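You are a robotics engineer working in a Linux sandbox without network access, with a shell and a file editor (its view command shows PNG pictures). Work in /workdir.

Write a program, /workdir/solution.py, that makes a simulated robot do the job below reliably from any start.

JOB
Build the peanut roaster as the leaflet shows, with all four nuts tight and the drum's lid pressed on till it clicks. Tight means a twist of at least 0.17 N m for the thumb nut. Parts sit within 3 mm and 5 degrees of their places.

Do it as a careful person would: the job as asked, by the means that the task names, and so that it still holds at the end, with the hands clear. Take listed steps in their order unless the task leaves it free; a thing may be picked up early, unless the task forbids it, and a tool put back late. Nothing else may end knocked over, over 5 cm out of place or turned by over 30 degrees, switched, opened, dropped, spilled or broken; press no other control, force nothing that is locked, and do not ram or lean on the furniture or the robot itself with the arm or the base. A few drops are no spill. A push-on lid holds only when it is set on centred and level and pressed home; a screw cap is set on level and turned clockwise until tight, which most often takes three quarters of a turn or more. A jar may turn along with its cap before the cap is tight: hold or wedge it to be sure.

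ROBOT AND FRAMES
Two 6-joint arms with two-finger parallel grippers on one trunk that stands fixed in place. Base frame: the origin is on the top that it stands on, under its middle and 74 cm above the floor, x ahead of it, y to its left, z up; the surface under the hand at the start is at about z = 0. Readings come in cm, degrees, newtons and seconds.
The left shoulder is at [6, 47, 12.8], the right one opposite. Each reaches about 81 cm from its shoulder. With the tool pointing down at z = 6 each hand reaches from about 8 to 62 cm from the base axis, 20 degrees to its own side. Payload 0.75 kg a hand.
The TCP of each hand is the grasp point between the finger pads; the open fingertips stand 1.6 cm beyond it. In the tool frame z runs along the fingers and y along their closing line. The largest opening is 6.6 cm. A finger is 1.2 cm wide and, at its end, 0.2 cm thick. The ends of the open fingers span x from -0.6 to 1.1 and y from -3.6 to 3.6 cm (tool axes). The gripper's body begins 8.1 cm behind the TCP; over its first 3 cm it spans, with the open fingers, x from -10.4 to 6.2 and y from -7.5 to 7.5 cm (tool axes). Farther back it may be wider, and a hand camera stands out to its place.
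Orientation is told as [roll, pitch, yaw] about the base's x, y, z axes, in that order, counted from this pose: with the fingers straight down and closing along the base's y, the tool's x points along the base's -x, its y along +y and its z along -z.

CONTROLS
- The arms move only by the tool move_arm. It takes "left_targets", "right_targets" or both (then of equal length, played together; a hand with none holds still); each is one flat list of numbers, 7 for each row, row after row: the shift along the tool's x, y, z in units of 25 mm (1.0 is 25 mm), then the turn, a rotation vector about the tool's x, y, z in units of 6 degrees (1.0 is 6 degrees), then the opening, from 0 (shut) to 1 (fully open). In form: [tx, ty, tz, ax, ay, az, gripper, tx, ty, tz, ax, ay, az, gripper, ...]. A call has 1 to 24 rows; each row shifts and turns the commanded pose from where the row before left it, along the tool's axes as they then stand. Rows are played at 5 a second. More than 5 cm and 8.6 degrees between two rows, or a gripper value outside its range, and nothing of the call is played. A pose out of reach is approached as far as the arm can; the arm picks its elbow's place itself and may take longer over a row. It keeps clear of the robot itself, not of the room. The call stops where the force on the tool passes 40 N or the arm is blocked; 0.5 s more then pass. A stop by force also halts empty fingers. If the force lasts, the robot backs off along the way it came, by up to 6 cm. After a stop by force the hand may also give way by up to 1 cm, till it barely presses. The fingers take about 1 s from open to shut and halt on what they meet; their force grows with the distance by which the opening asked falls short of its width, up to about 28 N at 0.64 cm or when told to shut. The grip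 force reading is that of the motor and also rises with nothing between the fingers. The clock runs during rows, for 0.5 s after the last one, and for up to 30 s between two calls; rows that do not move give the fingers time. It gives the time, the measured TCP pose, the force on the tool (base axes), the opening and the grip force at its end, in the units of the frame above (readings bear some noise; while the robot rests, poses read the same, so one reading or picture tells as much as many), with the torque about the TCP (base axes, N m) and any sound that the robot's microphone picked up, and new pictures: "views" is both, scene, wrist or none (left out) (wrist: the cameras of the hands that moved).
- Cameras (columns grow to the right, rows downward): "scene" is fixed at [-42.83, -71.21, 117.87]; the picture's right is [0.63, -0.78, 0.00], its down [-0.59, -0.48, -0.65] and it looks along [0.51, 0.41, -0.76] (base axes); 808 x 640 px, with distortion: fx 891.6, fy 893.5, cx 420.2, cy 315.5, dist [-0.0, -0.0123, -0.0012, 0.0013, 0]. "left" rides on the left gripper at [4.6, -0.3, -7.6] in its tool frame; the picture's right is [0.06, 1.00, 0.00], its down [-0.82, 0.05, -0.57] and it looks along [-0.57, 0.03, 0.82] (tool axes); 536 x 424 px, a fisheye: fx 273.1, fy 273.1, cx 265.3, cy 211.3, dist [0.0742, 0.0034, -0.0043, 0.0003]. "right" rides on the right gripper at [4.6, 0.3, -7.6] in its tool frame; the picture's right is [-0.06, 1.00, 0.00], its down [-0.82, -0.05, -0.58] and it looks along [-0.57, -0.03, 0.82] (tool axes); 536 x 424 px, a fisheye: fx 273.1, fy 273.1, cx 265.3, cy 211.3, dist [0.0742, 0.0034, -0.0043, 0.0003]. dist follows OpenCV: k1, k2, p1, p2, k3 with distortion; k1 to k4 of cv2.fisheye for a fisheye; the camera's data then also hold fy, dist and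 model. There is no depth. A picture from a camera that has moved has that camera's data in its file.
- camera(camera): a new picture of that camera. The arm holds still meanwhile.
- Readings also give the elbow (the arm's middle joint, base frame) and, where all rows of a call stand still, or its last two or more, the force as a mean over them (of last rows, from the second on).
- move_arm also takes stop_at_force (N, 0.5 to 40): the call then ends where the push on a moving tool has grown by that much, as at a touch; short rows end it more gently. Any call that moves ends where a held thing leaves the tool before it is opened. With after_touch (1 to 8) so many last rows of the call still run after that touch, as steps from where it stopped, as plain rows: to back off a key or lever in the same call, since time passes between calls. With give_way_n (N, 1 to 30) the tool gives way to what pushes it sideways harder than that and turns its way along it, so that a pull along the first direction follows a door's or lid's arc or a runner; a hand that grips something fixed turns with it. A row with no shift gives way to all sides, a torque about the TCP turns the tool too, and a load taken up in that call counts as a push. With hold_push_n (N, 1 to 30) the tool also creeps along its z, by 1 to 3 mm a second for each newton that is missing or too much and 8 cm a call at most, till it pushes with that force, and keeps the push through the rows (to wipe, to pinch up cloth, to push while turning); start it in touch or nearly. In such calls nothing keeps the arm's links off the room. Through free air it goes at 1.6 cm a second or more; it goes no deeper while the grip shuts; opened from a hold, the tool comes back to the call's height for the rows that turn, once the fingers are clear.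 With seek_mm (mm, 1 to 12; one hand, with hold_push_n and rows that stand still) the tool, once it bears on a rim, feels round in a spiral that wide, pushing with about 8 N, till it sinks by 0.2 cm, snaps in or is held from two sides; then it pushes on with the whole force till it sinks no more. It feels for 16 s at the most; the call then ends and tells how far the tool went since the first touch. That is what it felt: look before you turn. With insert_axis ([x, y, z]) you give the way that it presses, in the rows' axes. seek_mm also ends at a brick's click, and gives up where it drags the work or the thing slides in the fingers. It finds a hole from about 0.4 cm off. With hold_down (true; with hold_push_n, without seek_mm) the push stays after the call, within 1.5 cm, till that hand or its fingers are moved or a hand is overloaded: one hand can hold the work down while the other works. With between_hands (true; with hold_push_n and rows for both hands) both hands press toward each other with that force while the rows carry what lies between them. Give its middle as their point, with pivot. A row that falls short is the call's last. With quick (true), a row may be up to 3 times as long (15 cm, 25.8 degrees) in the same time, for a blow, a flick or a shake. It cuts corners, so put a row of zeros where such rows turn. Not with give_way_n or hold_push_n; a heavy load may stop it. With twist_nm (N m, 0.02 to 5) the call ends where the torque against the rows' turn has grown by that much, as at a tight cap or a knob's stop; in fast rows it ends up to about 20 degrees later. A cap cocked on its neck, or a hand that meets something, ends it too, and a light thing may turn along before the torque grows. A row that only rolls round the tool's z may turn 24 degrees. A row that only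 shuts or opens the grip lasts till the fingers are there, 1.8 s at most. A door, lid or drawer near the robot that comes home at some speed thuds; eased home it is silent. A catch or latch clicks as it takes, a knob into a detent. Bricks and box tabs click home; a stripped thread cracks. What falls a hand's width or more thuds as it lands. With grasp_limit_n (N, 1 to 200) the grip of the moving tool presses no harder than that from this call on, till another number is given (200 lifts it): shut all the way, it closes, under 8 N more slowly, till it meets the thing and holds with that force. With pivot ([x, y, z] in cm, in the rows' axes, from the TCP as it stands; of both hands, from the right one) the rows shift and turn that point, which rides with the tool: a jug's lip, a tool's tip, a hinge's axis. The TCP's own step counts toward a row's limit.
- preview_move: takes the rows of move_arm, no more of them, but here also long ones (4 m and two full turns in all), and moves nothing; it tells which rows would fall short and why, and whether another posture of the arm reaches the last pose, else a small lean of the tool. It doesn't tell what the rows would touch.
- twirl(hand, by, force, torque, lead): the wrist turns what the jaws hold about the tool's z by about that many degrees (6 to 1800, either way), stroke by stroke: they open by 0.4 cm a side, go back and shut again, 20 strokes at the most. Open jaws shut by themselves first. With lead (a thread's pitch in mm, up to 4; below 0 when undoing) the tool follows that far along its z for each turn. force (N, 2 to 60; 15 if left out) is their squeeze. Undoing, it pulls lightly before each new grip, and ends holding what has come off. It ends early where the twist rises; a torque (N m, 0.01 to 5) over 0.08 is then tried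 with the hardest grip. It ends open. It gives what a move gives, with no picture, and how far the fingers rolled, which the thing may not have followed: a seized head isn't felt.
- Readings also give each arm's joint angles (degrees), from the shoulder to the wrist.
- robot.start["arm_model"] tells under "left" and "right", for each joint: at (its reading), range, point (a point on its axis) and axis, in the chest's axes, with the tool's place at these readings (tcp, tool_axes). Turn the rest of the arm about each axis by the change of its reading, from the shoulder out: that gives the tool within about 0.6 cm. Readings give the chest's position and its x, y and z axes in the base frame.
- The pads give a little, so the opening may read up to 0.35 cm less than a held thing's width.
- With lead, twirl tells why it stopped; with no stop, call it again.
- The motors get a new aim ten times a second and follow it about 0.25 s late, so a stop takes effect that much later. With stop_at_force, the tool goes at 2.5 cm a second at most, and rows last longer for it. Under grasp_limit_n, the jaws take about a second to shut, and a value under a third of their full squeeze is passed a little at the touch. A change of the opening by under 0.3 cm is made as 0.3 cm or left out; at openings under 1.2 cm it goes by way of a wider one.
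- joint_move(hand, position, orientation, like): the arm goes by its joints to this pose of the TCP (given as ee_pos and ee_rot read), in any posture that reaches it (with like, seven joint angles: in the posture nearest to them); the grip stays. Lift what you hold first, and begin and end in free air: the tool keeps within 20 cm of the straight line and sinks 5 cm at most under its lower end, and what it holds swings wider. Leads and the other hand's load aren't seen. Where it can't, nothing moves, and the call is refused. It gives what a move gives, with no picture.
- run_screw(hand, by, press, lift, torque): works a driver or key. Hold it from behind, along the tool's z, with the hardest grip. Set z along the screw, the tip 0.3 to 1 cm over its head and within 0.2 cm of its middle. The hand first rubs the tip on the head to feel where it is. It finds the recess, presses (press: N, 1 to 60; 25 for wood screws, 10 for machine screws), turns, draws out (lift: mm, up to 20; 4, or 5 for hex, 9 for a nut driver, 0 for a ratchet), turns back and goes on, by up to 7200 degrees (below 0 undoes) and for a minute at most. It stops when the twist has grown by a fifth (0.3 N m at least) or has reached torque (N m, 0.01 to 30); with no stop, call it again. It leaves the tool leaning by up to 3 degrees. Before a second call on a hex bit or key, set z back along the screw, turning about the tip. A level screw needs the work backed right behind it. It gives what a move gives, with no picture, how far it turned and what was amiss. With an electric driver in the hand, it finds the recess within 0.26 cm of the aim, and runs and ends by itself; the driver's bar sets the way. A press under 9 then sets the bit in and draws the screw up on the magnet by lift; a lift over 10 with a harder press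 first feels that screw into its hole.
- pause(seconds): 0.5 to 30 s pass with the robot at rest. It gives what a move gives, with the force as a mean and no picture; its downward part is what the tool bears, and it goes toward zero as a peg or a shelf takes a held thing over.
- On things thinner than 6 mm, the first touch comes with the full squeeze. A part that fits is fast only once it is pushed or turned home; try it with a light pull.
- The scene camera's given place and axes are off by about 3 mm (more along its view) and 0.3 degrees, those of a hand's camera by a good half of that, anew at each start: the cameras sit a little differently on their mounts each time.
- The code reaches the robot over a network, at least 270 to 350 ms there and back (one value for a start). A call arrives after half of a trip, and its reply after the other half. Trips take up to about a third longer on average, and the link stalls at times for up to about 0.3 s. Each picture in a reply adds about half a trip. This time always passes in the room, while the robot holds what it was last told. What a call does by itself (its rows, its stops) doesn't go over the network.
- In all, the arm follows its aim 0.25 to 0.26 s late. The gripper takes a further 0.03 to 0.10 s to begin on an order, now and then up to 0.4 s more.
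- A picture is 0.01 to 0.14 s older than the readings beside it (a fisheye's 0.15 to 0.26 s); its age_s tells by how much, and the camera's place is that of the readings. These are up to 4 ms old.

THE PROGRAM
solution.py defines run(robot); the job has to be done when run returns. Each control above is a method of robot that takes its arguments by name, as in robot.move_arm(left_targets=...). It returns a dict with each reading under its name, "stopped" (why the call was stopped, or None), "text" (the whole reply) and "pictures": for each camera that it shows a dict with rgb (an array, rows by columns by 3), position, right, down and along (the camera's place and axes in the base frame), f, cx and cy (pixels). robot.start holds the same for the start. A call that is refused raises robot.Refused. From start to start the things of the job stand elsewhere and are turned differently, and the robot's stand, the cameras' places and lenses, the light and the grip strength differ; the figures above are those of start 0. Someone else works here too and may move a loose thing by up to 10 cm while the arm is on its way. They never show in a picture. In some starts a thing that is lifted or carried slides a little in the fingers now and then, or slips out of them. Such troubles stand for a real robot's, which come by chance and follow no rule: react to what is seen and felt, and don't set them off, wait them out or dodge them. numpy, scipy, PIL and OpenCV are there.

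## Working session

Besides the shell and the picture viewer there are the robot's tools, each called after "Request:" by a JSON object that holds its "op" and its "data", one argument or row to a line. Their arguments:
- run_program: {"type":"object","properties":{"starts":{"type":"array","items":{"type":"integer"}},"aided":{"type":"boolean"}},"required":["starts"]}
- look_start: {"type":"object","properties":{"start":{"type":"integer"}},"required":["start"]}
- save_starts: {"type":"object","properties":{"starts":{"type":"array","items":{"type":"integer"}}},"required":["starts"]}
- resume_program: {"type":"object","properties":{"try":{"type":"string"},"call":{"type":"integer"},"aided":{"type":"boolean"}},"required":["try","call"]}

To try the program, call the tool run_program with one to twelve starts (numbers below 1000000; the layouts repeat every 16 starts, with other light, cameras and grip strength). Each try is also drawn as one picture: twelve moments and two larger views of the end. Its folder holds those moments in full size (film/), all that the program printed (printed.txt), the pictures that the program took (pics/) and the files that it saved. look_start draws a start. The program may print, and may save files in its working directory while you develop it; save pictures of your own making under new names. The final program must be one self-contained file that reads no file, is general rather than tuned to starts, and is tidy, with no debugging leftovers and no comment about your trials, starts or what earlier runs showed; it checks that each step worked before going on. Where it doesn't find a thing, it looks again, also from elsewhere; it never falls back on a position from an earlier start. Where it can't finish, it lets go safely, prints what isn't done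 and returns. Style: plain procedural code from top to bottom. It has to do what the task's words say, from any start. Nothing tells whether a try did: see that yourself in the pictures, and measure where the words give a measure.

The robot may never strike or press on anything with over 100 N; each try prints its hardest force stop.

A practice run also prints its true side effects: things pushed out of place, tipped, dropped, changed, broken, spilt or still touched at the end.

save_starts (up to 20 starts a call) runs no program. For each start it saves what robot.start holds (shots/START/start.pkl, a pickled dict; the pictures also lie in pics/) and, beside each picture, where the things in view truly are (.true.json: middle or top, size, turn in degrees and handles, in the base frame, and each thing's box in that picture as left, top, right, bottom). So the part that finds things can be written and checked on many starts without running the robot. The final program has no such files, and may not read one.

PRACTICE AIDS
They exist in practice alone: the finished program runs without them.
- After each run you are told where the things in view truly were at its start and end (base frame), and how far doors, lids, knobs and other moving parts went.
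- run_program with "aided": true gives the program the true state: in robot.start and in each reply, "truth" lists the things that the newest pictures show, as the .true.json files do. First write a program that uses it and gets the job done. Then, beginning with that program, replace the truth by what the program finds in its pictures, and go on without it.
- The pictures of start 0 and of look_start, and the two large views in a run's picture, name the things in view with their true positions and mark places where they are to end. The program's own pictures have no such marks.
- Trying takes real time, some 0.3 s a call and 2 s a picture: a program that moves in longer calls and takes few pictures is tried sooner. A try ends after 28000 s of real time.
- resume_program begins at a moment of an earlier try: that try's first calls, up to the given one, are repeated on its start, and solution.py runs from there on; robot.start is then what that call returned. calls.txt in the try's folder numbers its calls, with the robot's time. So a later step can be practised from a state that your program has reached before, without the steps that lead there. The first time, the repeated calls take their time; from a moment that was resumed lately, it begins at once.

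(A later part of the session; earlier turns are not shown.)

```bash
cd /workdir && cat src/d_see.py src/e_move.py src/f_survey.py
```

```text
# ---------------------------------------------------------------- fitting shapes to pictures
# A view holds a picture, its lens, the camera's pose and the shapes of the robot in front of it.

BORDER = 100


def make_view(picture):
    tone = np.sqrt(picture["rgb"].astype(np.float32) / 255 + 0.02)
    return {"lens": picture, "tone": cv2.GaussianBlur(tone, (0, 0), 0.6)}


def pixels_of(view, points):
    return project(view["lens"], apply(inv(view["camera"]), points))


def in_picture(view, pixels, border=4):
    height, width = view["tone"].shape[:2]
    return np.all((pixels > border) & (pixels < [width - 1 - border, height - 1 - border]), axis=-1)


def unhidden(view, points, blockers, margin=0.04):
    """Which points neither the robot nor the blockers, pairs of shape and pose, hide."""
    free = np.ones(len(points), bool)
    for (shape, frame), grow in [(item, 0.08) for item in view["robot"]] + [(item, margin) for item in blockers]:
        local, eye = apply(inv(frame), points), apply(inv(frame), view["camera"][:3, 3])
        rays = local - eye
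        nearest = eye + rays * np.clip(rays @ (shape["middle"] - eye) / np.sum(rays * rays, axis=1), 0, 1)[:, None]
        near = np.nonzero(free & (norm(nearest - shape["middle"], axis=1) < shape["radius"] + grow))[0]
        if len(near):
            free[near] = ~hidden_by(shape, local[near], eye, grow)
    return free


def visible_edges(view, shape, frame, blockers=(), most=3000):
    """The numbers of the shape's edge samples that show in the view, thinned to about so many at most."""
    eye = apply(inv(frame), view["camera"][:3, 3])
    sight = eye - shape["points"]
    one, two = np.sum(shape["one"] * sight, axis=1) > 0, np.sum(shape["two"] * sight, axis=1) > 0
    seen = np.nonzero(np.where(shape["smooth"], one != two, one | two))[0]
    seen = seen[in_picture(view, pixels_of(view, apply(frame, shape["points"][seen])))]
    seen = seen[::max(1, len(seen) // most)]
    seen = seen[unhidden(view, apply(frame, shape["points"][seen]), blockers)]
    return seen[~hidden_by(shape, shape["points"][seen], eye, -0.012)]


def edge_lines(view, shape, frame, seen):
    """Pixels, normals and lengths in the picture of edge samples."""
    pixels = pixels_of(view, apply(frame, shape["points"][seen]))
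    run = (pixels_of(view, apply(frame, shape["points"][seen] + 0.01 * shape["along"][seen])) - pixels) / 0.01
    return pixels, unit(run)[:, ::-1] * [-1, 1], norm(run, axis=1) * shape["length"][seen]


def match_edges(view, pixels, normals, spread):
    """How far along each normal the likeliest edge of the picture lies, and how sure that is."""
    steps = np.arange(-np.ceil(2.5 * spread) - 1, np.ceil(2.5 * spread) + 1.1, 0.5)
    profile = 0
    for aside in (-1, 0, 1):
        where = (pixels + aside * normals[:, ::-1] * [-1, 1])[:, None] + steps[None, :, None] * normals[:, None]
        profile = profile + cv2.remap(view["tone"], where.astype(np.float32), None, cv2.INTER_CUBIC, borderMode=cv2.BORDER_REPLICATE) / 3
    slope = norm(profile[:, 2:] - profile[:, :-2], axis=2)
    before, here, after = slope[:, :-2], slope[:, 1:-1], slope[:, 2:]
    peak = (here > before) & (here >= after) & (here > 0.01)
    offsets = steps[2:-2] + 0.25 * peak * (before - after) / np.minimum(before - 2 * here + after, -1e-9)
    merit = peak * here ** 1.5 / (here ** 1.5 + 0.05 ** 1.5) * np.exp(-0.5 * (offsets / spread) ** 2)
    best = np.arange(len(pixels)), merit.argmax(axis=1)
    return offsets[best], merit[best]


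def fit_shape(views, shape, frame, doubt, blockers=(), spreads=(4, 3, 2, 1.5, 1, 1), prior=None, axes=np.eye(3)):
    """Move the shape till its edges lie on those of the views.

    doubt says how far it may be from the prior pose, in cm and degrees along and about the axes.
    Gives the pose, how well its edges were found, the length of edge in view and the information on the pose.
    """
    prior = frame if prior is None else prior
    axes = np.kron(np.eye(2), axes.T @ prior[:3, :3])
    firmness = axes.T @ np.diag(1 / np.array(doubt, float) ** 2) @ axes
    nudges = [step_pose(row) for row in np.diag([0.001] * 3 + [0.01] * 3)]
    for turn, spread in enumerate(spreads):
        slopes, misses, merits, lengths = [np.zeros((0, 6))], [[]], [[]], [[]]
        if turn % 2 == 0:
            shown = [visible_edges(view, shape, frame, blockers) for view in views]
        for view, seen in zip(views, shown):
            if len(seen):
                pixels, normals, length = edge_lines(view, shape, frame, seen)
                offsets, merit = match_edges(view, pixels, normals, spread)
                moved = pixels_of(view, np.array([apply(frame @ nudge, shape["points"][seen]) for nudge in nudges]))
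                slopes.append(np.sum((moved - pixels) * normals, axis=2).T / ([0.001] * 3 + [0.01] * 3))
                misses.append(offsets), merits.append(merit), lengths.append(np.minimum(length, 6))
        slopes, misses, merits, lengths = (np.concatenate(rows) for rows in (slopes, misses, merits, lengths))
        step, off = np.zeros(6), pose_step(inv(prior) @ frame)
        for _ in range(5):
            weights = merits * lengths / (1 + (2 * (misses - slopes @ step) / spread) ** 2) / (4 * spread)
            information = (slopes.T * weights) @ slopes
            step = np.linalg.solve(information + firmness, (slopes.T * weights) @ misses - firmness @ off)
        frame = frame @ step_pose(step)
    return {"pose": frame, "score": merits @ lengths / (lengths.sum() + 20), "length": lengths.sum(), "information": information}


def silhouette(view, shape, frame):
    """The shape's outline filled in, as a mask of the view."""
    mask = np.zeros(view["tone"].shape[:2], np.uint8)
    pixels = np.round(pixels_of(view, apply(frame, shape["corners"])) * 8).clip(-3e4, 3e4).astype(np.int32)
    for solid in np.split(pixels, shape["splits"]):
        cv2.fillConvexPoly(mask, cv2.convexHull(solid), 1, shift=3)
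    return mask


def grown(mask, pixels):
    return cv2.dilate(mask, np.ones((2 * pixels + 1, 2 * pixels + 1), np.uint8))


def edge_maps(view):
    """For eight directions, how much of an edge across that direction each pixel shows, with a blank border."""
    if "maps" not in view:
        tone = cv2.GaussianBlur(view["tone"], (0, 0), 0.8)
        dx, dy = cv2.Sobel(tone, -1, 1, 0) / 4, cv2.Sobel(tone, -1, 0, 1) / 4
        slopes = [norm(np.float32(np.cos(angle)) * dx + np.float32(np.sin(angle)) * dy, axis=2) for angle in np.arange(8) * np.pi / 8]
        clear = [np.maximum(slopes[k] - 1.5 * slopes[k - 4], 0) for k in range(8)]
        maps = np.array([cv2.GaussianBlur(255 * edge / (edge + 0.04), (0, 0), 1.2) for edge in clear], np.uint8)
        view["maps"] = np.pad(maps, ((0, 0), (BORDER, BORDER), (BORDER, BORDER)))
    return view["maps"]


def slide_merits(view, shape, frame, reach, colour=None, blockers=()):
    """How well the shape fits when slid across the picture by up to reach pixels, and how much of it shows.

    colour is a map of the picture, from -1 where it has not the shape's colour to 1 where it has.
    """
    seen = visible_edges(view, shape, frame, blockers, most=200)
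    if len(seen) < 5:
        return np.zeros((2 * reach + 1, 2 * reach + 1), np.float32), 1e-6
    pixels, normals, lengths = edge_lines(view, shape, frame, seen)
    ways = np.round(np.arctan2(normals[:, 1], normals[:, 0]) / np.pi * 8).astype(int) % 8
    x, y = np.round(pixels).astype(int).T + BORDER - reach
    windows = np.lib.stride_tricks.sliding_window_view(edge_maps(view), (2 * reach + 1, 2 * reach + 1), axis=(1, 2))
    merits = np.einsum("i,ijk", (lengths / lengths.sum() / 255).astype(np.float32), windows[ways, y, x])
    if colour is not None:
        inside = silhouette(view, shape, frame)
        left, top, width, height = np.add(cv2.boundingRect(inside), [BORDER - 4, BORDER - 4, 8, 8])
        inside = np.pad(inside, BORDER)[top:top + height, left:left + width]
        ring = grown(inside, 4) - grown(inside, 1)
        stencil = (inside / max(inside.sum(), 1) - 0.5 * ring / max(ring.sum(), 1)).astype(np.float32)
        around = cv2.getRectSubPix(colour, (width + 2 * reach, height + 2 * reach), (left + width / 2 - 0.5 - BORDER, top + height / 2 - 0.5 - BORDER))
        merits += 0.1 * cv2.matchTemplate(around, stencil, cv2.TM_CCORR)
    return merits, lengths.mean() * len(seen)


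def slide_shape(view, shape, frame, reach, colour=None):
    """Slide the shape across one picture to where it fits best; gives the merit and the pose."""
    merits, _ = slide_merits(view, shape, frame, reach, colour)
    down, right = np.unravel_index(merits.argmax(), merits.shape)
    start, end = rays_of(view["lens"], pixels_of(view, apply(frame, shape["middle"])) + [[0, 0], [right - reach, down - reach]])
    swing = view["camera"] @ spin(*np.degrees(np.cross(start, end))) @ inv(view["camera"])
    return merits.max(), swing @ frame


def slide_jointly(views, maps, shape, frame, reach, rises, blockers=()):
    """Shift the shape by up to reach cm along the table, and by one of the rises, to where it fits all views best."""
    steps = np.arange(-reach, reach + 0.01, max(0.12, reach / 40))
    shifts = np.stack(np.meshgrid(steps, steps, rises, indexing="ij"), axis=-1).reshape(len(steps), -1, 3)
    total, weights = 0, 0
    for view, colour in zip(views, maps):
        centre, *nudged = pixels_of(view, apply(frame, shape["middle"]) + np.vstack([np.zeros(3), np.eye(3) * 0.1]))
        slides = shifts @ ((nudged - centre) * 10)
        span = int(min(np.abs(slides).max() + 1, BORDER))
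        merits, length = slide_merits(view, shape, frame, span, colour, blockers)
        total = total + length ** 0.5 * cv2.remap(merits, (slides + span).astype(np.float32), None, cv2.INTER_LINEAR)
        weights += length ** 0.5
    return total.max() / weights, shift(*shifts[np.unravel_index(total.argmax(), total.shape)]) @ frame


# ---------------------------------------------------------------- moving and looking

OPEN = 6.6
ROW_UNITS = np.array([2.5, 2.5, 2.5, 6.0, 6.0, 6.0])
JOINT_AXES = (2, 1, 1, 2, 1, 2)
LINK_WEIGHTS = ((1, 0.8, 20.0), (3, 0.7, 18.0), (5, 0.9, 9.0))
JOINT_GIVE = np.array([0.0, 0.014, 0.011, 0.07, 0.07, 0.0])
JOINT_DRAG = np.array([0.07, 0.3, 0.3, 0.15, 0.2, 0.2])
SIGNS = {"left": np.array([-1, 1, 1, -1, 1, -1]), "right": np.ones(6)}

ROBOT = {}
ARMS = {}
WORLD = {"things": [], "edge": 57.0}


class Trouble(Exception):
    """A step did not work."""


def connect(robot):
    ROBOT.update(link=robot, reply=robot.start)
    for hand in HANDS:
        tool, lens = read_tool(robot.start, hand), robot.start["pictures"][hand]
        mount = inv(tool) @ camera_pose(lens)
        ARMS[hand] = {"aim": joints_for(hand, tool), "opening": OPEN, "errors": arm_errors(hand, np.zeros(18)),
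                      "held": None, "told mount": mount, "mount": mount, "way": np.zeros(6), "lag": np.zeros(6), "astray": False,
                      "optics": make_view(lens)}


def call(name, **arguments):
    ROBOT["reply"] = getattr(ROBOT["link"], name)(**arguments)
    return ROBOT["reply"]


def read_joints(hand):
    return joints_for(hand, read_tool(ROBOT["reply"], hand))


def tool_now(hand):
    return true_tool(ARMS[hand]["errors"], hand, read_joints(hand))


def width_now(hand):
    return ROBOT["reply"][hand + "_grip_width"]


def joints_to(hand, tools):
    return readings_for(ARMS[hand]["errors"], hand, tools)


def aim_view(view):
    """Give the view the camera's pose and the parts of the robot in sight, as they follow from its joint readings."""
    view.update(robot=[], covered={})
    for hand, (q, width) in view["postures"].items():
        tool = true_tool(ARMS[hand]["errors"], hand, q)
        view["robot"] += finger_frames(tool, width)
        if hand == view["hand"]:
            view.update(tool=tool, camera=tool @ ARMS[hand]["mount"])
        elif view["hand"] is None or norm(tool[:3, 3] - tool_at(view["hand"], view["postures"][view["hand"]][0])[:3, 3]) < 40:
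            view["robot"] += [(PALM, tool)] + [link[:2] for link in link_bodies(hand, q) if view["hand"] is None]
    return view


def view_from(hand, picture):
    postures = {each: (read_joints(each), width_now(each)) for each in HANDS}
    if hand:
        postures[hand] = joints_for(hand, camera_pose(picture) @ inv(ARMS[hand]["told mount"])), width_now(hand)
    camera = None if hand else WORLD.get("scene", camera_pose(picture))
    return aim_view(dict(make_view(picture), hand=hand, postures=postures, camera=camera))


def look(hand):
    """A new view from the hand's camera, or with None from the scene camera."""
    return view_from(hand, ROBOT["link"].camera(camera=hand or "scene")["pictures"][hand or "scene"])


def droop(hand, q, way):
    """How far the joints come to rest from their aim, under their load and after turning this way."""
    frames = joint_frames(hand, q)
    load = np.zeros(6)
    for link, weight, reach in LINK_WEIGHTS:
        centre = frames[link][:3, 3] + reach * frames[link][:3, 2]
        for joint in range(link + 1):
            arm, axis = centre - frames[joint][:3, 3], frames[joint][:3, JOINT_AXES[joint]]
            load[joint] += weight * (arm[0] * axis[1] - arm[1] * axis[0])
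    sag = JOINT_GIVE * load
    return sag - (JOINT_DRAG + 0.4 * np.abs(sag)) * way


def short_rows(hand, start, corners, stride=4.6, turn=8.3):
    """Joint poses through the corners that lie no more than a row apart."""
    rows = []
    for corner in corners:
        count = 1
        while True:
            steps = [start + (corner - start) * i / count for i in range(count + 1)]
            tools = [tool_at(hand, q) for q in steps]
            moves = np.array([pose_step(inv(a) @ b) for a, b in zip(tools, tools[1:])])
            excess = max(norm(moves[:, :3], axis=1).max() / stride, norm(moves[:, 3:], axis=1).max() / turn)
            if excess <= 1:
                break
            count = max(count + 1, int(count * excess))
        rows += steps[1:]
        start = corner
    return rows


def drive(paths, stride=4.6, **options):
    """Send each hand in paths through its joint aims; tells whether they all ran without a stop."""
    paths = {hand: short_rows(hand, ARMS[hand]["aim"], corners, stride, min(8.3, 4 * stride)) for hand, corners in paths.items()}
    count = max(map(len, paths.values()))
    for first in range(0, count, 24):
        targets = {}
        for hand, path in paths.items():
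            arm, rows = ARMS[hand], []
            for q in (path + path[-1:] * count)[first:min(first + 24, count)]:
                rows += [*(pose_step(inv(tool_at(hand, arm["aim"])) @ tool_at(hand, q)) / ROW_UNITS), arm["opening"] / OPEN]
                arm["aim"] = q
            targets[hand + "_targets"] = [float(number) for number in rows]
        if call("move_arm", views="none", **targets, **options)["stopped"]:
            for hand in paths:
                lose_aim(hand)
            return False
    return True


def lose_aim(hand):
    """Note that the robot has changed the arm's aim by itself."""
    ARMS[hand].update(aim=read_joints(hand), astray=True, lag=np.zeros(6))


def regain_aim(hand):
    """Set the arm's aim anew, to where it stands in free air."""
    arm, q = ARMS[hand], read_joints(hand)
    aim = q - droop(hand, q, np.zeros(6))
    tool = tool_at(hand, aim)
    call("joint_move", hand=hand, position=tool[:3, 3].tolist(), like=ROBOT["reply"][hand + "_joint angles"],
         orientation=Rotation.from_matrix(tool[:3, :3] @ DOWN).as_euler("xyz", degrees=True).tolist())
    arm.update(aim=aim, astray=False)


def move(hand, corners, stride=4.6, learnt=True, **options):
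    """Take the arm through these joint readings, allowing for its droop and, if learnt, for how it lagged at its last rest."""
    arm, last, aims = ARMS[hand], read_joints(hand), []
    for q in corners:
        arm["way"] = np.where(np.abs(q - last) > 0.1, np.sign(q - last), arm["way"])
        aims.append(q - droop(hand, q, arm["way"]) - learnt * arm["lag"])
        last = q
    return drive({hand: aims}, stride, **options)


def learn_lag(hand, share=1.0):
    """Note how far the arm, at rest in free air, stands from where its droop would have it."""
    arm, q = ARMS[hand], read_joints(hand)
    arm["lag"] = arm["lag"] + share * (q - arm["aim"] - droop(hand, q, arm["way"]) - arm["lag"])


def line(hand, start, end, step=1.5):
    """Joint readings that take the tool straight from one pose to another."""
    change = pose_step(inv(start) @ end)
    count = int(max(norm(change[:3]) / step, norm(change[3:]) / 8)) + 1
    corners = joints_to(hand, np.array([start @ step_pose(change * (i + 1) / count) for i in range(count)]))
    if not np.all((corners > JOINT_LOW - 8) & (corners < JOINT_HIGH + 3)):
        raise Trouble("out of the %s arm's reach" % hand)
    return list(corners)


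def set_fingers(hand, opening):
    ARMS[hand]["opening"] = float(np.clip(opening, 0, OPEN))
    return drive({hand: [ARMS[hand]["aim"]]})


# ---------------------------------------------------------------- finding the base and calibrating the arms

ARM_DOUBT = np.array([1, 0.7, 0.7, 3, 2, 3, 0.35, 0.35, 0.15, 0.3, 0.4, 0.3, 0.04, 0.04, 0.06, 0.2, 0.2, 0.2])
SCENE_DOUBT = np.array([0.3, 0.3, 0.6, 0.3, 0.3, 0.3])
SIGHTING_NOISE = np.array([0.03, 0.03, 0.04, 0.15, 0.15, 0.1])


def best_fit(views, shape, frames, doubt, blockers=(), **options):
    return max((fit_shape(views, shape, frame, doubt, blockers, **options) for frame in frames), key=lambda fit: fit["score"])


def calibrate_mount(hand, views):
    """Find where the hand's camera sits from how it sees the open fingers."""
    told = ARMS[hand]["told mount"]
    views = [dict(view, camera=told, robot=[]) for view in views]
    slid = sorted((slide_shape(view, OPEN_TIPS, np.eye(4), 14) for view in views[:4]), key=lambda found: -found[0])[0][1]
    tip = np.array([0.4, 0, 1.0])
    starts = [shift(*(apply(slid, tip) - tip + depth * unit(tip - told[:3, 3]))) for depth in (-0.3, 0, 0.3)]
    fit = best_fit(views[::2], OPEN_TIPS, starts, [0.25] * 3 + [0.25] * 3, prior=np.eye(4))
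    ARMS[hand]["mount"] = inv(fit["pose"]) @ told


def search_base(scene):
    """The base's likeliest pose on the table in front of the robot."""
    dark, eye = evidence(scene, "dark", []), scene["camera"][:3, 3]
    found = [slide_shape(scene, SHAPES["base"], shift(33, 0) @ spin(z=yaw), 90, 3 * dark) for yaw in range(-180, 0, 4)]
    starts = []
    for _, frame in sorted(found, key=lambda item: -item[0])[:6]:
        place = eye + (frame[:3, 3] - eye) * eye[2] / (eye[2] - frame[2, 3])
        starts.append(slide_shape(scene, SHAPES["base"], pose(place) @ spin(z=heading(frame[:3, 0])), 8, dark)[1])
    return best_fit([scene], SHAPES["base"], starts, [2, 2, 0.3, 0.3, 0.3, 5])


def sight_base(view, frame, reach):
    """How the view shows the base, where it may be off by reach pixels."""
    shape, starts = SHAPES["base"], [frame]
    if reach:
        roll = view["camera"][:3, 2] * (1 if view["hand"] else 0)
        turned = [pose(frame[:3, 3]) @ spin(*(angle * roll)) @ pose(turn=frame[:3, :3]) for angle in (-6, -3, 0, 3, 6)]
        starts = [found[1] for found in sorted((slide_shape(view, shape, start, reach) for start in turned), key=lambda found: -found[0])[:2]]
    fit = best_fit([view], shape, starts, [2, 2, 2, 4, 4, 4])
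    spread = inv(fit["information"] + 1e-2 * np.eye(6)) + np.diag(SIGHTING_NOISE ** 2)
    return dict(fit, view=view, seen=inv(view["camera"]) @ fit["pose"], weight=np.linalg.cholesky(inv(spread)).T)


def solve_errors(sightings, base, told_scene):
    """The arms' errors, the scene camera's pose and the base's pose that explain the sightings best."""
    def unpack(x):
        errors = {hand: arm_errors(hand, x[18 * i:18 * i + 18] * ARM_DOUBT) for i, hand in enumerate(HANDS)}
        return errors, told_scene @ step_pose(x[36:42] * SCENE_DOUBT), base @ shift(*x[42:44]) @ spin(z=x[44])

    def misses(x):
        errors, scene, frame = unpack(x)
        rows = []
        for sighting in sightings:
            hand = sighting["view"]["hand"]
            camera = true_tool(errors[hand], hand, sighting["view"]["postures"][hand][0]) @ ARMS[hand]["mount"] if hand else scene
            miss = sighting["weight"] @ pose_step(inv(camera @ sighting["seen"]) @ frame)
            rows.append(miss / (1 + miss @ miss / 25) ** 0.35)
        return np.concatenate(rows + [x[:42]])

    solution = least_squares(misses, np.zeros(45), max_nfev=15, ftol=1e-3)
    return unpack(solution.x)


def calibrate(views, scene):
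    """Find the base, and from its pictures how far the arms and cameras are from where they are read."""
    for hand in HANDS:
        calibrate_mount(hand, [view for view in views if view["hand"] == hand])
    learn_table_colour([scene])
    found, told_scene = search_base(scene), scene["camera"]
    base = pose([*found["pose"][:2, 3], 0]) @ spin(z=wrap(heading(found["pose"][:3, 0]) + 90, 180) - 90)
    for reach in (40, 0):
        near = [aim_view(view) for view in views if norm(view["camera"][:2, 3] - base[:2, 3]) < 30] + [scene]
        sightings = [sight_base(view, base, reach) for view in near]
        sightings = [sighting for sighting in sightings if sighting["length"] > 300]
        errors, scene["camera"], base = solve_errors(sightings, base, told_scene)
        for hand in HANDS:
            ARMS[hand]["errors"] = errors[hand]
    WORLD["scene"] = scene["camera"]
    for view in views + [scene]:
        aim_view(view)
    for hand in HANDS:
        learn_table_colour([view for view in views if view["hand"] == hand])
    return base
```

```bash
cd /workdir && cat src/h_plan.py
```

```text
# ---------------------------------------------------------------- room and routes

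PARK = np.array([10.0, -15, 105, 0, 90, 0])


def other_hand(hand):
    return HANDS[1 - HANDS.index(hand)]


def body_of(thing):
    return body(SHAPES[thing["kind"]], thing["pose"])


def arm_bodies(hand, q):
    """The arm at these joint readings, with what it holds."""
    arm = ARMS[hand]
    tool = true_tool(arm["errors"], hand, q)
    bodies = hand_bodies(tool, max(arm["opening"], arm["held"]["width"] if arm["held"] else 0)) + link_bodies(hand, q)
    return bodies + ([body(SHAPES[arm["held"]["part"]["kind"]], tool @ arm["held"]["grip"])] if arm["held"] else [])


def surroundings(*leave_out):
    """Everything but the arms, what they hold and the things to leave out."""
    leave_out += tuple(arm["held"]["part"] for arm in ARMS.values() if arm["held"])
    fixed = [(TABLE, np.eye(4)), (BACK_WALL, np.eye(4)), (POLE, np.eye(4)), (WALL, shift(y=WORLD["edge"] + 2.5))]
    fixed += [(ARM_FOOT, shift(*SHOULDERS[hand][:2])) for hand in HANDS]
    return [body(*item) for item in fixed] + [body_of(thing) for thing in WORLD["things"] if not any(thing is out for out in leave_out)]


def obstacles_for(hand):
    return surroundings() + arm_bodies(other_hand(hand), read_joints(other_hand(hand)))


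def strain(q, tools):
    """How awkward these joint readings and tool poses are; endless where the arm cannot take them."""
    lean = np.arccos(np.clip(-tools[..., 2, 2], -1, 1))
    near_limits = np.exp((JOINT_LOW - q) / 7) + np.exp((q - JOINT_HIGH) / 7)
    cost = lean ** 2 + near_limits @ [1, 1, 2, 1, 2, 1] + (q[..., 3] / 120) ** 2 + (q[..., 5] / 300) ** 2
    return np.where(within_reach(q), cost, np.inf)


def lifted(hand, q, height):
    """Joint readings that have the tool so much higher, drawn in toward the shoulder as far as that takes."""
    tool = true_tool(ARMS[hand]["errors"], hand, q)
    inward = unit((SHOULDERS[hand] - tool[:3, 3]) * [1, 1, 0])
    for pull in np.arange(0, 1.5 * height, 1.0):
        higher = joints_to(hand, shift(*(height * UP + pull * inward)) @ tool)
        if within_reach(higher) and np.abs(higher - q).max() < 70:
            return higher
    return q


def is_clear(hand, corners, obstacles, margin, end_margins):
    """Whether the way through the corners keeps its distance, which may be less near its ends."""
    steps = [corners[0]] + short_rows(hand, corners[0], corners[1:], stride=max(1.5, margin), turn=8)
    places = np.array([tool_at(hand, q)[:3, 3] for q in steps])
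    gone = np.r_[0, np.cumsum(norm(np.diff(places, axis=0), axis=1))]
    needs = np.minimum(margin, np.minimum(0.6 * end_margins[0] + 0.15 * gone, 0.6 * end_margins[1] + 0.15 * (gone[-1] - gone)))
    order = np.argsort(np.arange(len(steps)) % 4, kind="stable")
    return all(clearance(arm_bodies(hand, steps[i]), obstacles, needs[i]) >= needs[i] for i in order)


def route(hand, goal):
    """Corners of a free way for the arm to the joint readings goal."""
    start, obstacles = read_joints(hand), obstacles_for(hand)
    end_margins = [clearance(arm_bodies(hand, q), obstacles, 3) for q in (start, goal)]
    end_margins = [margin if margin > 0 else margin / 0.5 - 0.1 for margin in end_margins]
    chance = np.random.default_rng(0)
    for margin in (3.0, 1.5, 0.8):
        ways = [[]] + [[lifted(hand, start, a), lifted(hand, goal, b)] for a, b in ((4, 4), (8, 8), (4, 12), (12, 4), (14, 14), (22, 22))]
        for _ in range(12 if margin > 1 else 60):
            ends = [lifted(hand, q, chance.uniform(3, 14)) for q in (start, goal)]
            middle = (start + goal + PARK * SIGNS[hand] * 2) / 4 + chance.normal(size=6) * [15, 12, 12, 20, 20, 20]
            ways.append([ends[0], np.clip(middle, JOINT_LOW + 3, JOINT_HIGH - 3), ends[1]])
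        for way in ways:
            if is_clear(hand, [start] + way + [goal], obstacles, margin, end_margins):
                return way + [goal]
    raise Trouble("no free way for the %s arm" % hand)


# ---------------------------------------------------------------- grasps

LIFT = 5.0


def pinches(points, closing, width, depths, cost=0.0, tilts=range(-180, 180, 15), final=True, middle=0.35):
    """Grasps that close along one direction at these points of a part, with the tips so deep beyond them."""
    closing, found = np.array(closing, float), []
    down = -UP if closing[2] == 0 else np.array([0.0, 1.0, 0.0])
    for point in points:
        for way in (closing, -closing):
            upright = pose(point, np.c_[np.cross(way, down), way, down])
            found += [{"frame": upright @ spin(y=tilt) @ shift(-middle, 0, depth - 1.5), "width": width, "final": final,
                       "cost": cost + 0.03 * point[0] ** 2 + 1.5 * (depths[0] - depth) + 0.5 * np.radians(tilt if final else 0) ** 2}
                      for tilt in tilts for depth in depths]
    return found


def all_grasps():
    x_axis, y_axis, z_axis = np.eye(3)
    around = [spin(z=yaw)[:3, 0] for yaw in range(0, 180, 15)]
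    leaning, along = range(-60, 61, 10), (0, -1.8, 1.8, -3.4, 3.4)
    grasps = {
        "bar": pinches([(x, 0, 1.2) for x in along], y_axis, 0.8, (0.7, 0.35, -0.05))
        + pinches([(x, 0, 1.0) for x in along], z_axis, 2.0, (0.2, 0), final=False)
        + pinches([(x, 0, 1.21) for x in (-4.45, 4.45)], z_axis, 1.58, (0.2, 0), final=False),
        "pan": pinches([(x, y, 1.3) for x in (0, -3.2, 3.2) for y in (-4.25, 4.25)], y_axis, 0.3, (0.65,), tilts=leaning)
        + pinches([(x, 0, 1.3) for x in (-7.1, 7.1)], x_axis, 0.3, (0.65,), tilts=leaning),
        "bridge": pinches([(0, 0, 2.9)], y_axis, 1.36, (1.0,)) + pinches([(0, 0, 4.4)], x_axis, 4.14, (0.9, 0.4), 0.2),
        "bearing": pinches([(0, 0, 0.65)], y_axis, 2.2, (0.4,), tilts=range(-120, 121, 15))
        + pinches([(0, 0, 1.6)], x_axis, 2.2, (0.8, 0.3), 1.0, final=False)
        + pinches([(-1.1, 0, 1.8), (1.1, 0, 1.8)], y_axis, 2.2, (0.5,), 1.0, final=False),
        "nut": [grasp for way in around for grasp in pinches([(0, 0, 1.0)], way, 2.4, (0.55,), tilts=[0], middle=0.1)
                + pinches([(0, 0, 0.95)], way, 2.4, (0.4,), 0.2, [tilt for tilt in range(-180, 180, 10) if tilt], False)],
        "lid": [grasp for way in around for grasp in pinches([(0, 0, 1.95)], way, 1.4, (0.6,), tilts=leaning)
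                + pinches([(0, 0, 0.6)], way, 4.62, (0.3,), 1.0, range(-180, 180, 30), False)],
        "drum": [grasp for way in around for grasp in pinches([(0, 0, 5.15)], way, 4.06, (0.7, 0.3), abs(way[1]), range(-90, 91, 10))]}
    for kind, places in (("long", along), ("short", (0, -1.5, 1.5, -3, 3))):
        grasps[kind] = (pinches([(x, 0, 4.0) for x in places], y_axis, 0.3, (1.1,))
                        + pinches([(x, 0, 2.55) for x in places], z_axis, 5.1, (0.03,), final=False))
    return grasps


GRASPS = all_grasps()


def grasp_costs(hand, frame, grasps):
    """What it costs the hand to hold a part at this pose by each of the grasps, and to lift it."""
    tools = frame @ np.array([grasp["frame"] for grasp in grasps])
    low, high = joints_to(hand, tools), joints_to(hand, shift(z=LIFT) @ tools)
    cost = (strain(low, tools) + strain(high, tools)) / 2
    return np.where((np.abs(high - low).max(axis=1) < 30) & (tools[:, 2, 2] < -0.15), cost, np.inf)


def grasp_room(hand, kind, frame, grasp, obstacles, spare_widths):
    """The cost of the hand's nearness to other things in this grasp, and the best opening of its fingers."""
    tool, best = frame @ grasp["frame"], (np.inf, None)
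    links = link_bodies(hand, joints_to(hand, tool))
    for spare in spare_widths:
        opening = min(grasp["width"] + spare, OPEN)
        least = clearance(hand_bodies(tool, opening), obstacles, 0.3)
        if least > 0.06 and clearance(hand_bodies(tool, opening), [body(SHAPES[kind], frame)], 0.1) > 0.05:
            above = min(clearance(hand_bodies(shift(z=rise) @ tool, opening) + links, obstacles, 1.0) for rise in (0.8, 2.5, LIFT))
            if above > 0.1:
                best = min(best, (0.03 / least + 0.4 / above + 0.8 / spare - 0.9, opening))
            if above > 0.8:
                break
    return best


def cheapest(costs, extra_cost, best=np.inf, slack=0.05):
    """About the least sum, if under best, of a known cost and an extra one that is dear to work out, and its place in costs."""
    where = None
    for flat in np.argsort(costs, axis=None):
        at = np.unravel_index(flat, costs.shape)
        if costs[at] >= best - slack:
            break
        total = costs[at] + extra_cost(*at)
        if total < best:
            best, where = total, at
    return best, where


def remembered(function):
    known = {}
    return lambda *key: known[key] if key in known else known.setdefault(key, function(*key))


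def picks_of(hand, part, frame):
    """The grasps by which the hand holds the part or might take it at this pose, their costs and a check of their room."""
    held, kind = ARMS[hand]["held"], part["kind"]
    if frame is None:
        grasps = [dict(held, frame=inv(held["grip"]))] if held else []
        return grasps, np.zeros(len(grasps)), lambda number: (0.0, None)
    grasps, obstacles = GRASPS[kind], surroundings(part)
    costs = grasp_costs(hand, frame, grasps) + [grasp["cost"] for grasp in grasps]
    return grasps, costs, remembered(lambda number: grasp_room(hand, kind, frame, grasps[number], obstacles, (2.2, 1.4, 0.8)))


def places_of(hand, part, grasps, targets, final):
    """The costs of setting the part down at each target by each grasp, and a check of their room."""
    obstacles = surroundings(part)
    costs = np.array([grasp_costs(hand, target, grasps) for target in targets])
    if final:
        costs = 2 * costs + np.where([grasp["final"] for grasp in grasps], 0, np.inf)
    return costs, remembered(lambda t, g: grasp_room(hand, part["kind"], targets[t], grasps[g], obstacles, (1.4, 0.8)))


def plan_direct(part, frame, targets, final):
    """The best way for one hand to take the part from the frame (None: it is held) to one of the targets."""
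    best = {"cost": np.inf}
    for hand in HANDS:
        grasps, pick_costs, pick_room = picks_of(hand, part, frame)
        if np.isfinite(pick_costs).any():
            costs, place_room = places_of(hand, part, grasps, targets, final)
            cost, at = cheapest(costs + pick_costs, lambda t, g: pick_room(g)[0] + (place_room(t, g)[0] if pick_room(g)[0] < np.inf else 0), best["cost"])
            if at:
                best = {"cost": cost, "hand": hand, "grasp": grasps[at[1]], "opening": pick_room(at[1])[1],
                        "target": targets[at[0]], "release": place_room(*at)[1], "final": final}
    return best


def free_spots(part, count):
    """Places on the bare table, within reach of both arms, where there is room for the part and the fingers."""
    obstacles, radius = surroundings(part)[1:], SHAPES[part["kind"]]["radius"]
    probe = make_shape([lathe([(radius, 0.2), (radius, 3)], sides=12)], spacing=1)
    worth = {}
    for place in FLOOR[20:100:3, 96:178:3].reshape(-1, 3):
        reach = max(norm((place - SHOULDERS[hand])[:2]) for hand in HANDS)
        room = clearance([body(probe, pose(place))], obstacles, 4.5)
        if room > 1:
            worth[tuple(place)] = room - 0.4 * max(reach - 52, 0) - 0.3 * max(15 - place[0], 0) - 0.02 * reach
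    found = []
    for place in sorted(worth, key=worth.get, reverse=True):
        if len(found) < count and all(norm(np.subtract(place, other)) > 4 for other in found):
            found.append(place)
    return found


def plan_stopover(part, frame, targets):
    """The best way to set the part down where it can be taken to its targets, or else where it lies more as it should."""
    kind, best = part["kind"], {"cost": np.inf}
    if kind == "drum":
        rolled = [plan_direct(part, frame, [targets[0] @ spin(x=side * roll)], False) for roll in (15, 30, 45, 60) for side in (-1, 1)]
        return min((dict(plan, cost=plan["cost"] + number, seated=True) for number, plan in enumerate(rolled)), key=lambda plan: plan["cost"])
    rests = {"nut": [spin(x=tilt) for tilt in (0, 20, 42, 90)], "lid": [spin(x=tilt) for tilt in (0, 25)],
             "bearing": [np.eye(4), spin(x=15), spin(x=-15), spin(x=90), spin(x=-90), spin(y=90), spin(y=-90)]}.get(kind, [np.eye(4)])
    for rest in rests:
        for place in free_spots(part, 3):
            stops = [resting(kind, spin(z=yaw) @ rest, place, 0) for yaw in range(0, 360, 30)]
            while stops:
                plan = plan_direct(part, frame, stops, False)
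                if plan["cost"] >= best["cost"]:
                    break
                stops = [stop for stop in stops if stop is not plan["target"]]
                settled = resting(kind, spin(z=heading(plan["target"][:3, 0])), place, 0) if rest[2, 2] > 0.9 else plan["target"]
                plan["cost"] += min(plan_direct(part, settled, targets, True)["cost"], 50)
                best = min(best, plan, key=lambda plan: plan["cost"])
                if plan["cost"] < 50 or kind in ("nut", "lid"):
                    break
        if best["cost"] < np.inf:
            break
    return best


def plan_meeting(kind, giver, given, taken):
    """The best pose in the air for a part that the giver holds by one grasp and the other hand is to take by another."""
    taker, obstacles = other_hand(giver), surroundings()
    hands = hand_bodies(given["frame"], given["width"] + 1.5)
    room = min(clearance(hand_bodies(taken["frame"] @ shift(z=-back), min(taken["width"] + spare, OPEN)), hands, 1.5)
               for back, spare in ((0, 0), (0, 2), (2.5, 2), (5, OPEN)))
    if room < 0.5 or clearance(hand_bodies(taken["frame"], min(taken["width"] + 1, OPEN)), [body(SHAPES[kind], np.eye(4))], 0.1) < 0.05:
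        return np.inf, None
    frames = MEETINGS @ shift(*-SHAPES[kind]["middle"])
    tools = {giver: frames @ given["frame"], taker: frames @ taken["frame"]}
    joints = {hand: joints_to(hand, tools[hand]) for hand in HANDS}
    costs = sum(strain(joints[hand], tools[hand]) + strain(joints_to(hand, tools[hand] @ shift(z=-6)), tools[hand]) for hand in HANDS) / 4

    def crowding(number):
        arms = [hand_bodies(tools[hand][number], 2) + link_bodies(hand, joints[hand][number]) for hand in HANDS]
        free = min(clearance(arms[0] + arms[1], obstacles, 2), clearance(arms[0][2:], arms[1][3:], 2), clearance(arms[0][3:], arms[1], 2))
        return 0 if free >= 2 else np.inf

    cost, at = cheapest(costs, crowding, 4)
    return (cost + 2 / room, frames[at]) if at else (np.inf, None)


MEETINGS = np.array([pose(place, turn) for place in ((22, 0, 24), (30, 0, 26)) for turn in Rotation.random(1500, random_state=0).as_matrix()])


def plan_handover(part, frame, targets):
    """The best way to pass the part through the air to the hand that sets it down, or failing that just to the other hand."""
    kind, best = part["kind"], {"cost": np.inf}
    for giver in HANDS:
        grasps, pick_costs, pick_room = picks_of(giver, part, frame)
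        if not np.isfinite(pick_costs).any():
            continue
        choices = GRASPS[kind]
        costs, place_room = places_of(other_hand(giver), part, choices, targets, True)
        take_costs = np.minimum(costs.min(axis=0), [30 if grasp["final"] else 40 for grasp in choices]) + [grasp["cost"] for grasp in choices]
        apart = True
        for back, least in ((-1, 3), (10, 14)):
            given, taken = ([apply(grasp["frame"], [0, 0, -back]) for grasp in each] for each in (grasps, choices))
            apart = apart & (norm(np.array(given)[:, None] - taken, axis=2) > least)
        meeting = remembered(lambda g, t: plan_meeting(kind, giver, grasps[g], choices[t]))

        def extra_cost(g, t):
            cost = pick_room(g)[0]
            cost += place_room(costs[:, t].argmin(), t)[0] if cost < np.inf and costs[:, t].min() < 30 else 0
            return cost + meeting(g, t)[0] - 1.5 if cost < np.inf else cost

        cost, at = cheapest(np.where(apart, pick_costs[:, None] + take_costs, np.inf), extra_cost, best["cost"], 0.4)
        if at:
            best = {"cost": cost, "hand": giver, "grasp": grasps[at[0]], "opening": pick_room(at[0])[1],
                    "meeting": meeting(*at)[1], "taken": choices[at[1]]}
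    return best


def holder_of(part):
    return next((hand for hand in HANDS if ARMS[hand]["held"] and ARMS[hand]["held"]["part"] is part), None)


def plan_for(part, targets):
    """The next leg of the part's way to one of the targets."""
    frame = None if holder_of(part) else part["pose"]
    plan = plan_direct(part, frame, targets, True)
    if plan["cost"] > 12:
        detour = (plan_handover if part["kind"] in ("bar", "long", "short") else plan_stopover)(part, frame, targets)
        plan = min(plan, dict(detour, cost=detour["cost"] + 6), key=lambda plan: plan["cost"])
    return plan


def loose_parts(kind):
    return [thing for thing in WORLD["things"] if thing["kind"] == kind and "seat" not in thing]


def easiest(kind, targets):
    """The loose part of this kind that is best taken next, and the plan for it."""
    best, chosen = {"cost": np.inf}, None
    for planner in (lambda part: plan_direct(part, part["pose"], targets, True), lambda part: plan_for(part, targets)):
        for part in sorted(loose_parts(kind), key=lambda part: norm(part["pose"][:3, 3] - targets[0][:3, 3])):
            plan = planner(part)
            if plan["cost"] < best["cost"]:
                best, chosen = plan, part
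            if best["cost"] < 12:
                return chosen, best
    return chosen, best


def seats_in_order():
    """For each step of the leaflet, the kind of part and its pose on the base."""
    ends, posts = (POST_X, -POST_X), [(x, y) for x in (POST_X, -POST_X) for y in (POST_Y, -POST_Y)]
    return ([("pan", shift(z=1))] + [("bar", shift(x, 0, 1.98) @ spin(z=90)) for x in (4.8, 1.6, -1.6, -4.8)]
            + [("long", shift(0, y, 1)) for y in (POST_Y, -POST_Y)] + [("short", shift(x, 0, 1) @ spin(z=90)) for x in ends[::-1]]
            + [("bridge", shift(x, 0, 6.2) @ spin(z=90)) for x in ends[::-1]] + [("nut", shift(x, y, 6.95)) for x, y in posts]
            + [("bearing", shift(x, 0, 9.97) @ spin(z=90)) for x in ends] + [("drum", shift(z=11.15)), ("lid", shift(z=16.3))])


def targets_for(kind, seat):
    """The poses in which a part of this kind sits in the seat."""
    step = {"drum": 360, "nut": 15, "lid": 15}.get(kind, 180)
    return [seat @ spin(z=yaw) for yaw in range(0, 360, step)]
```

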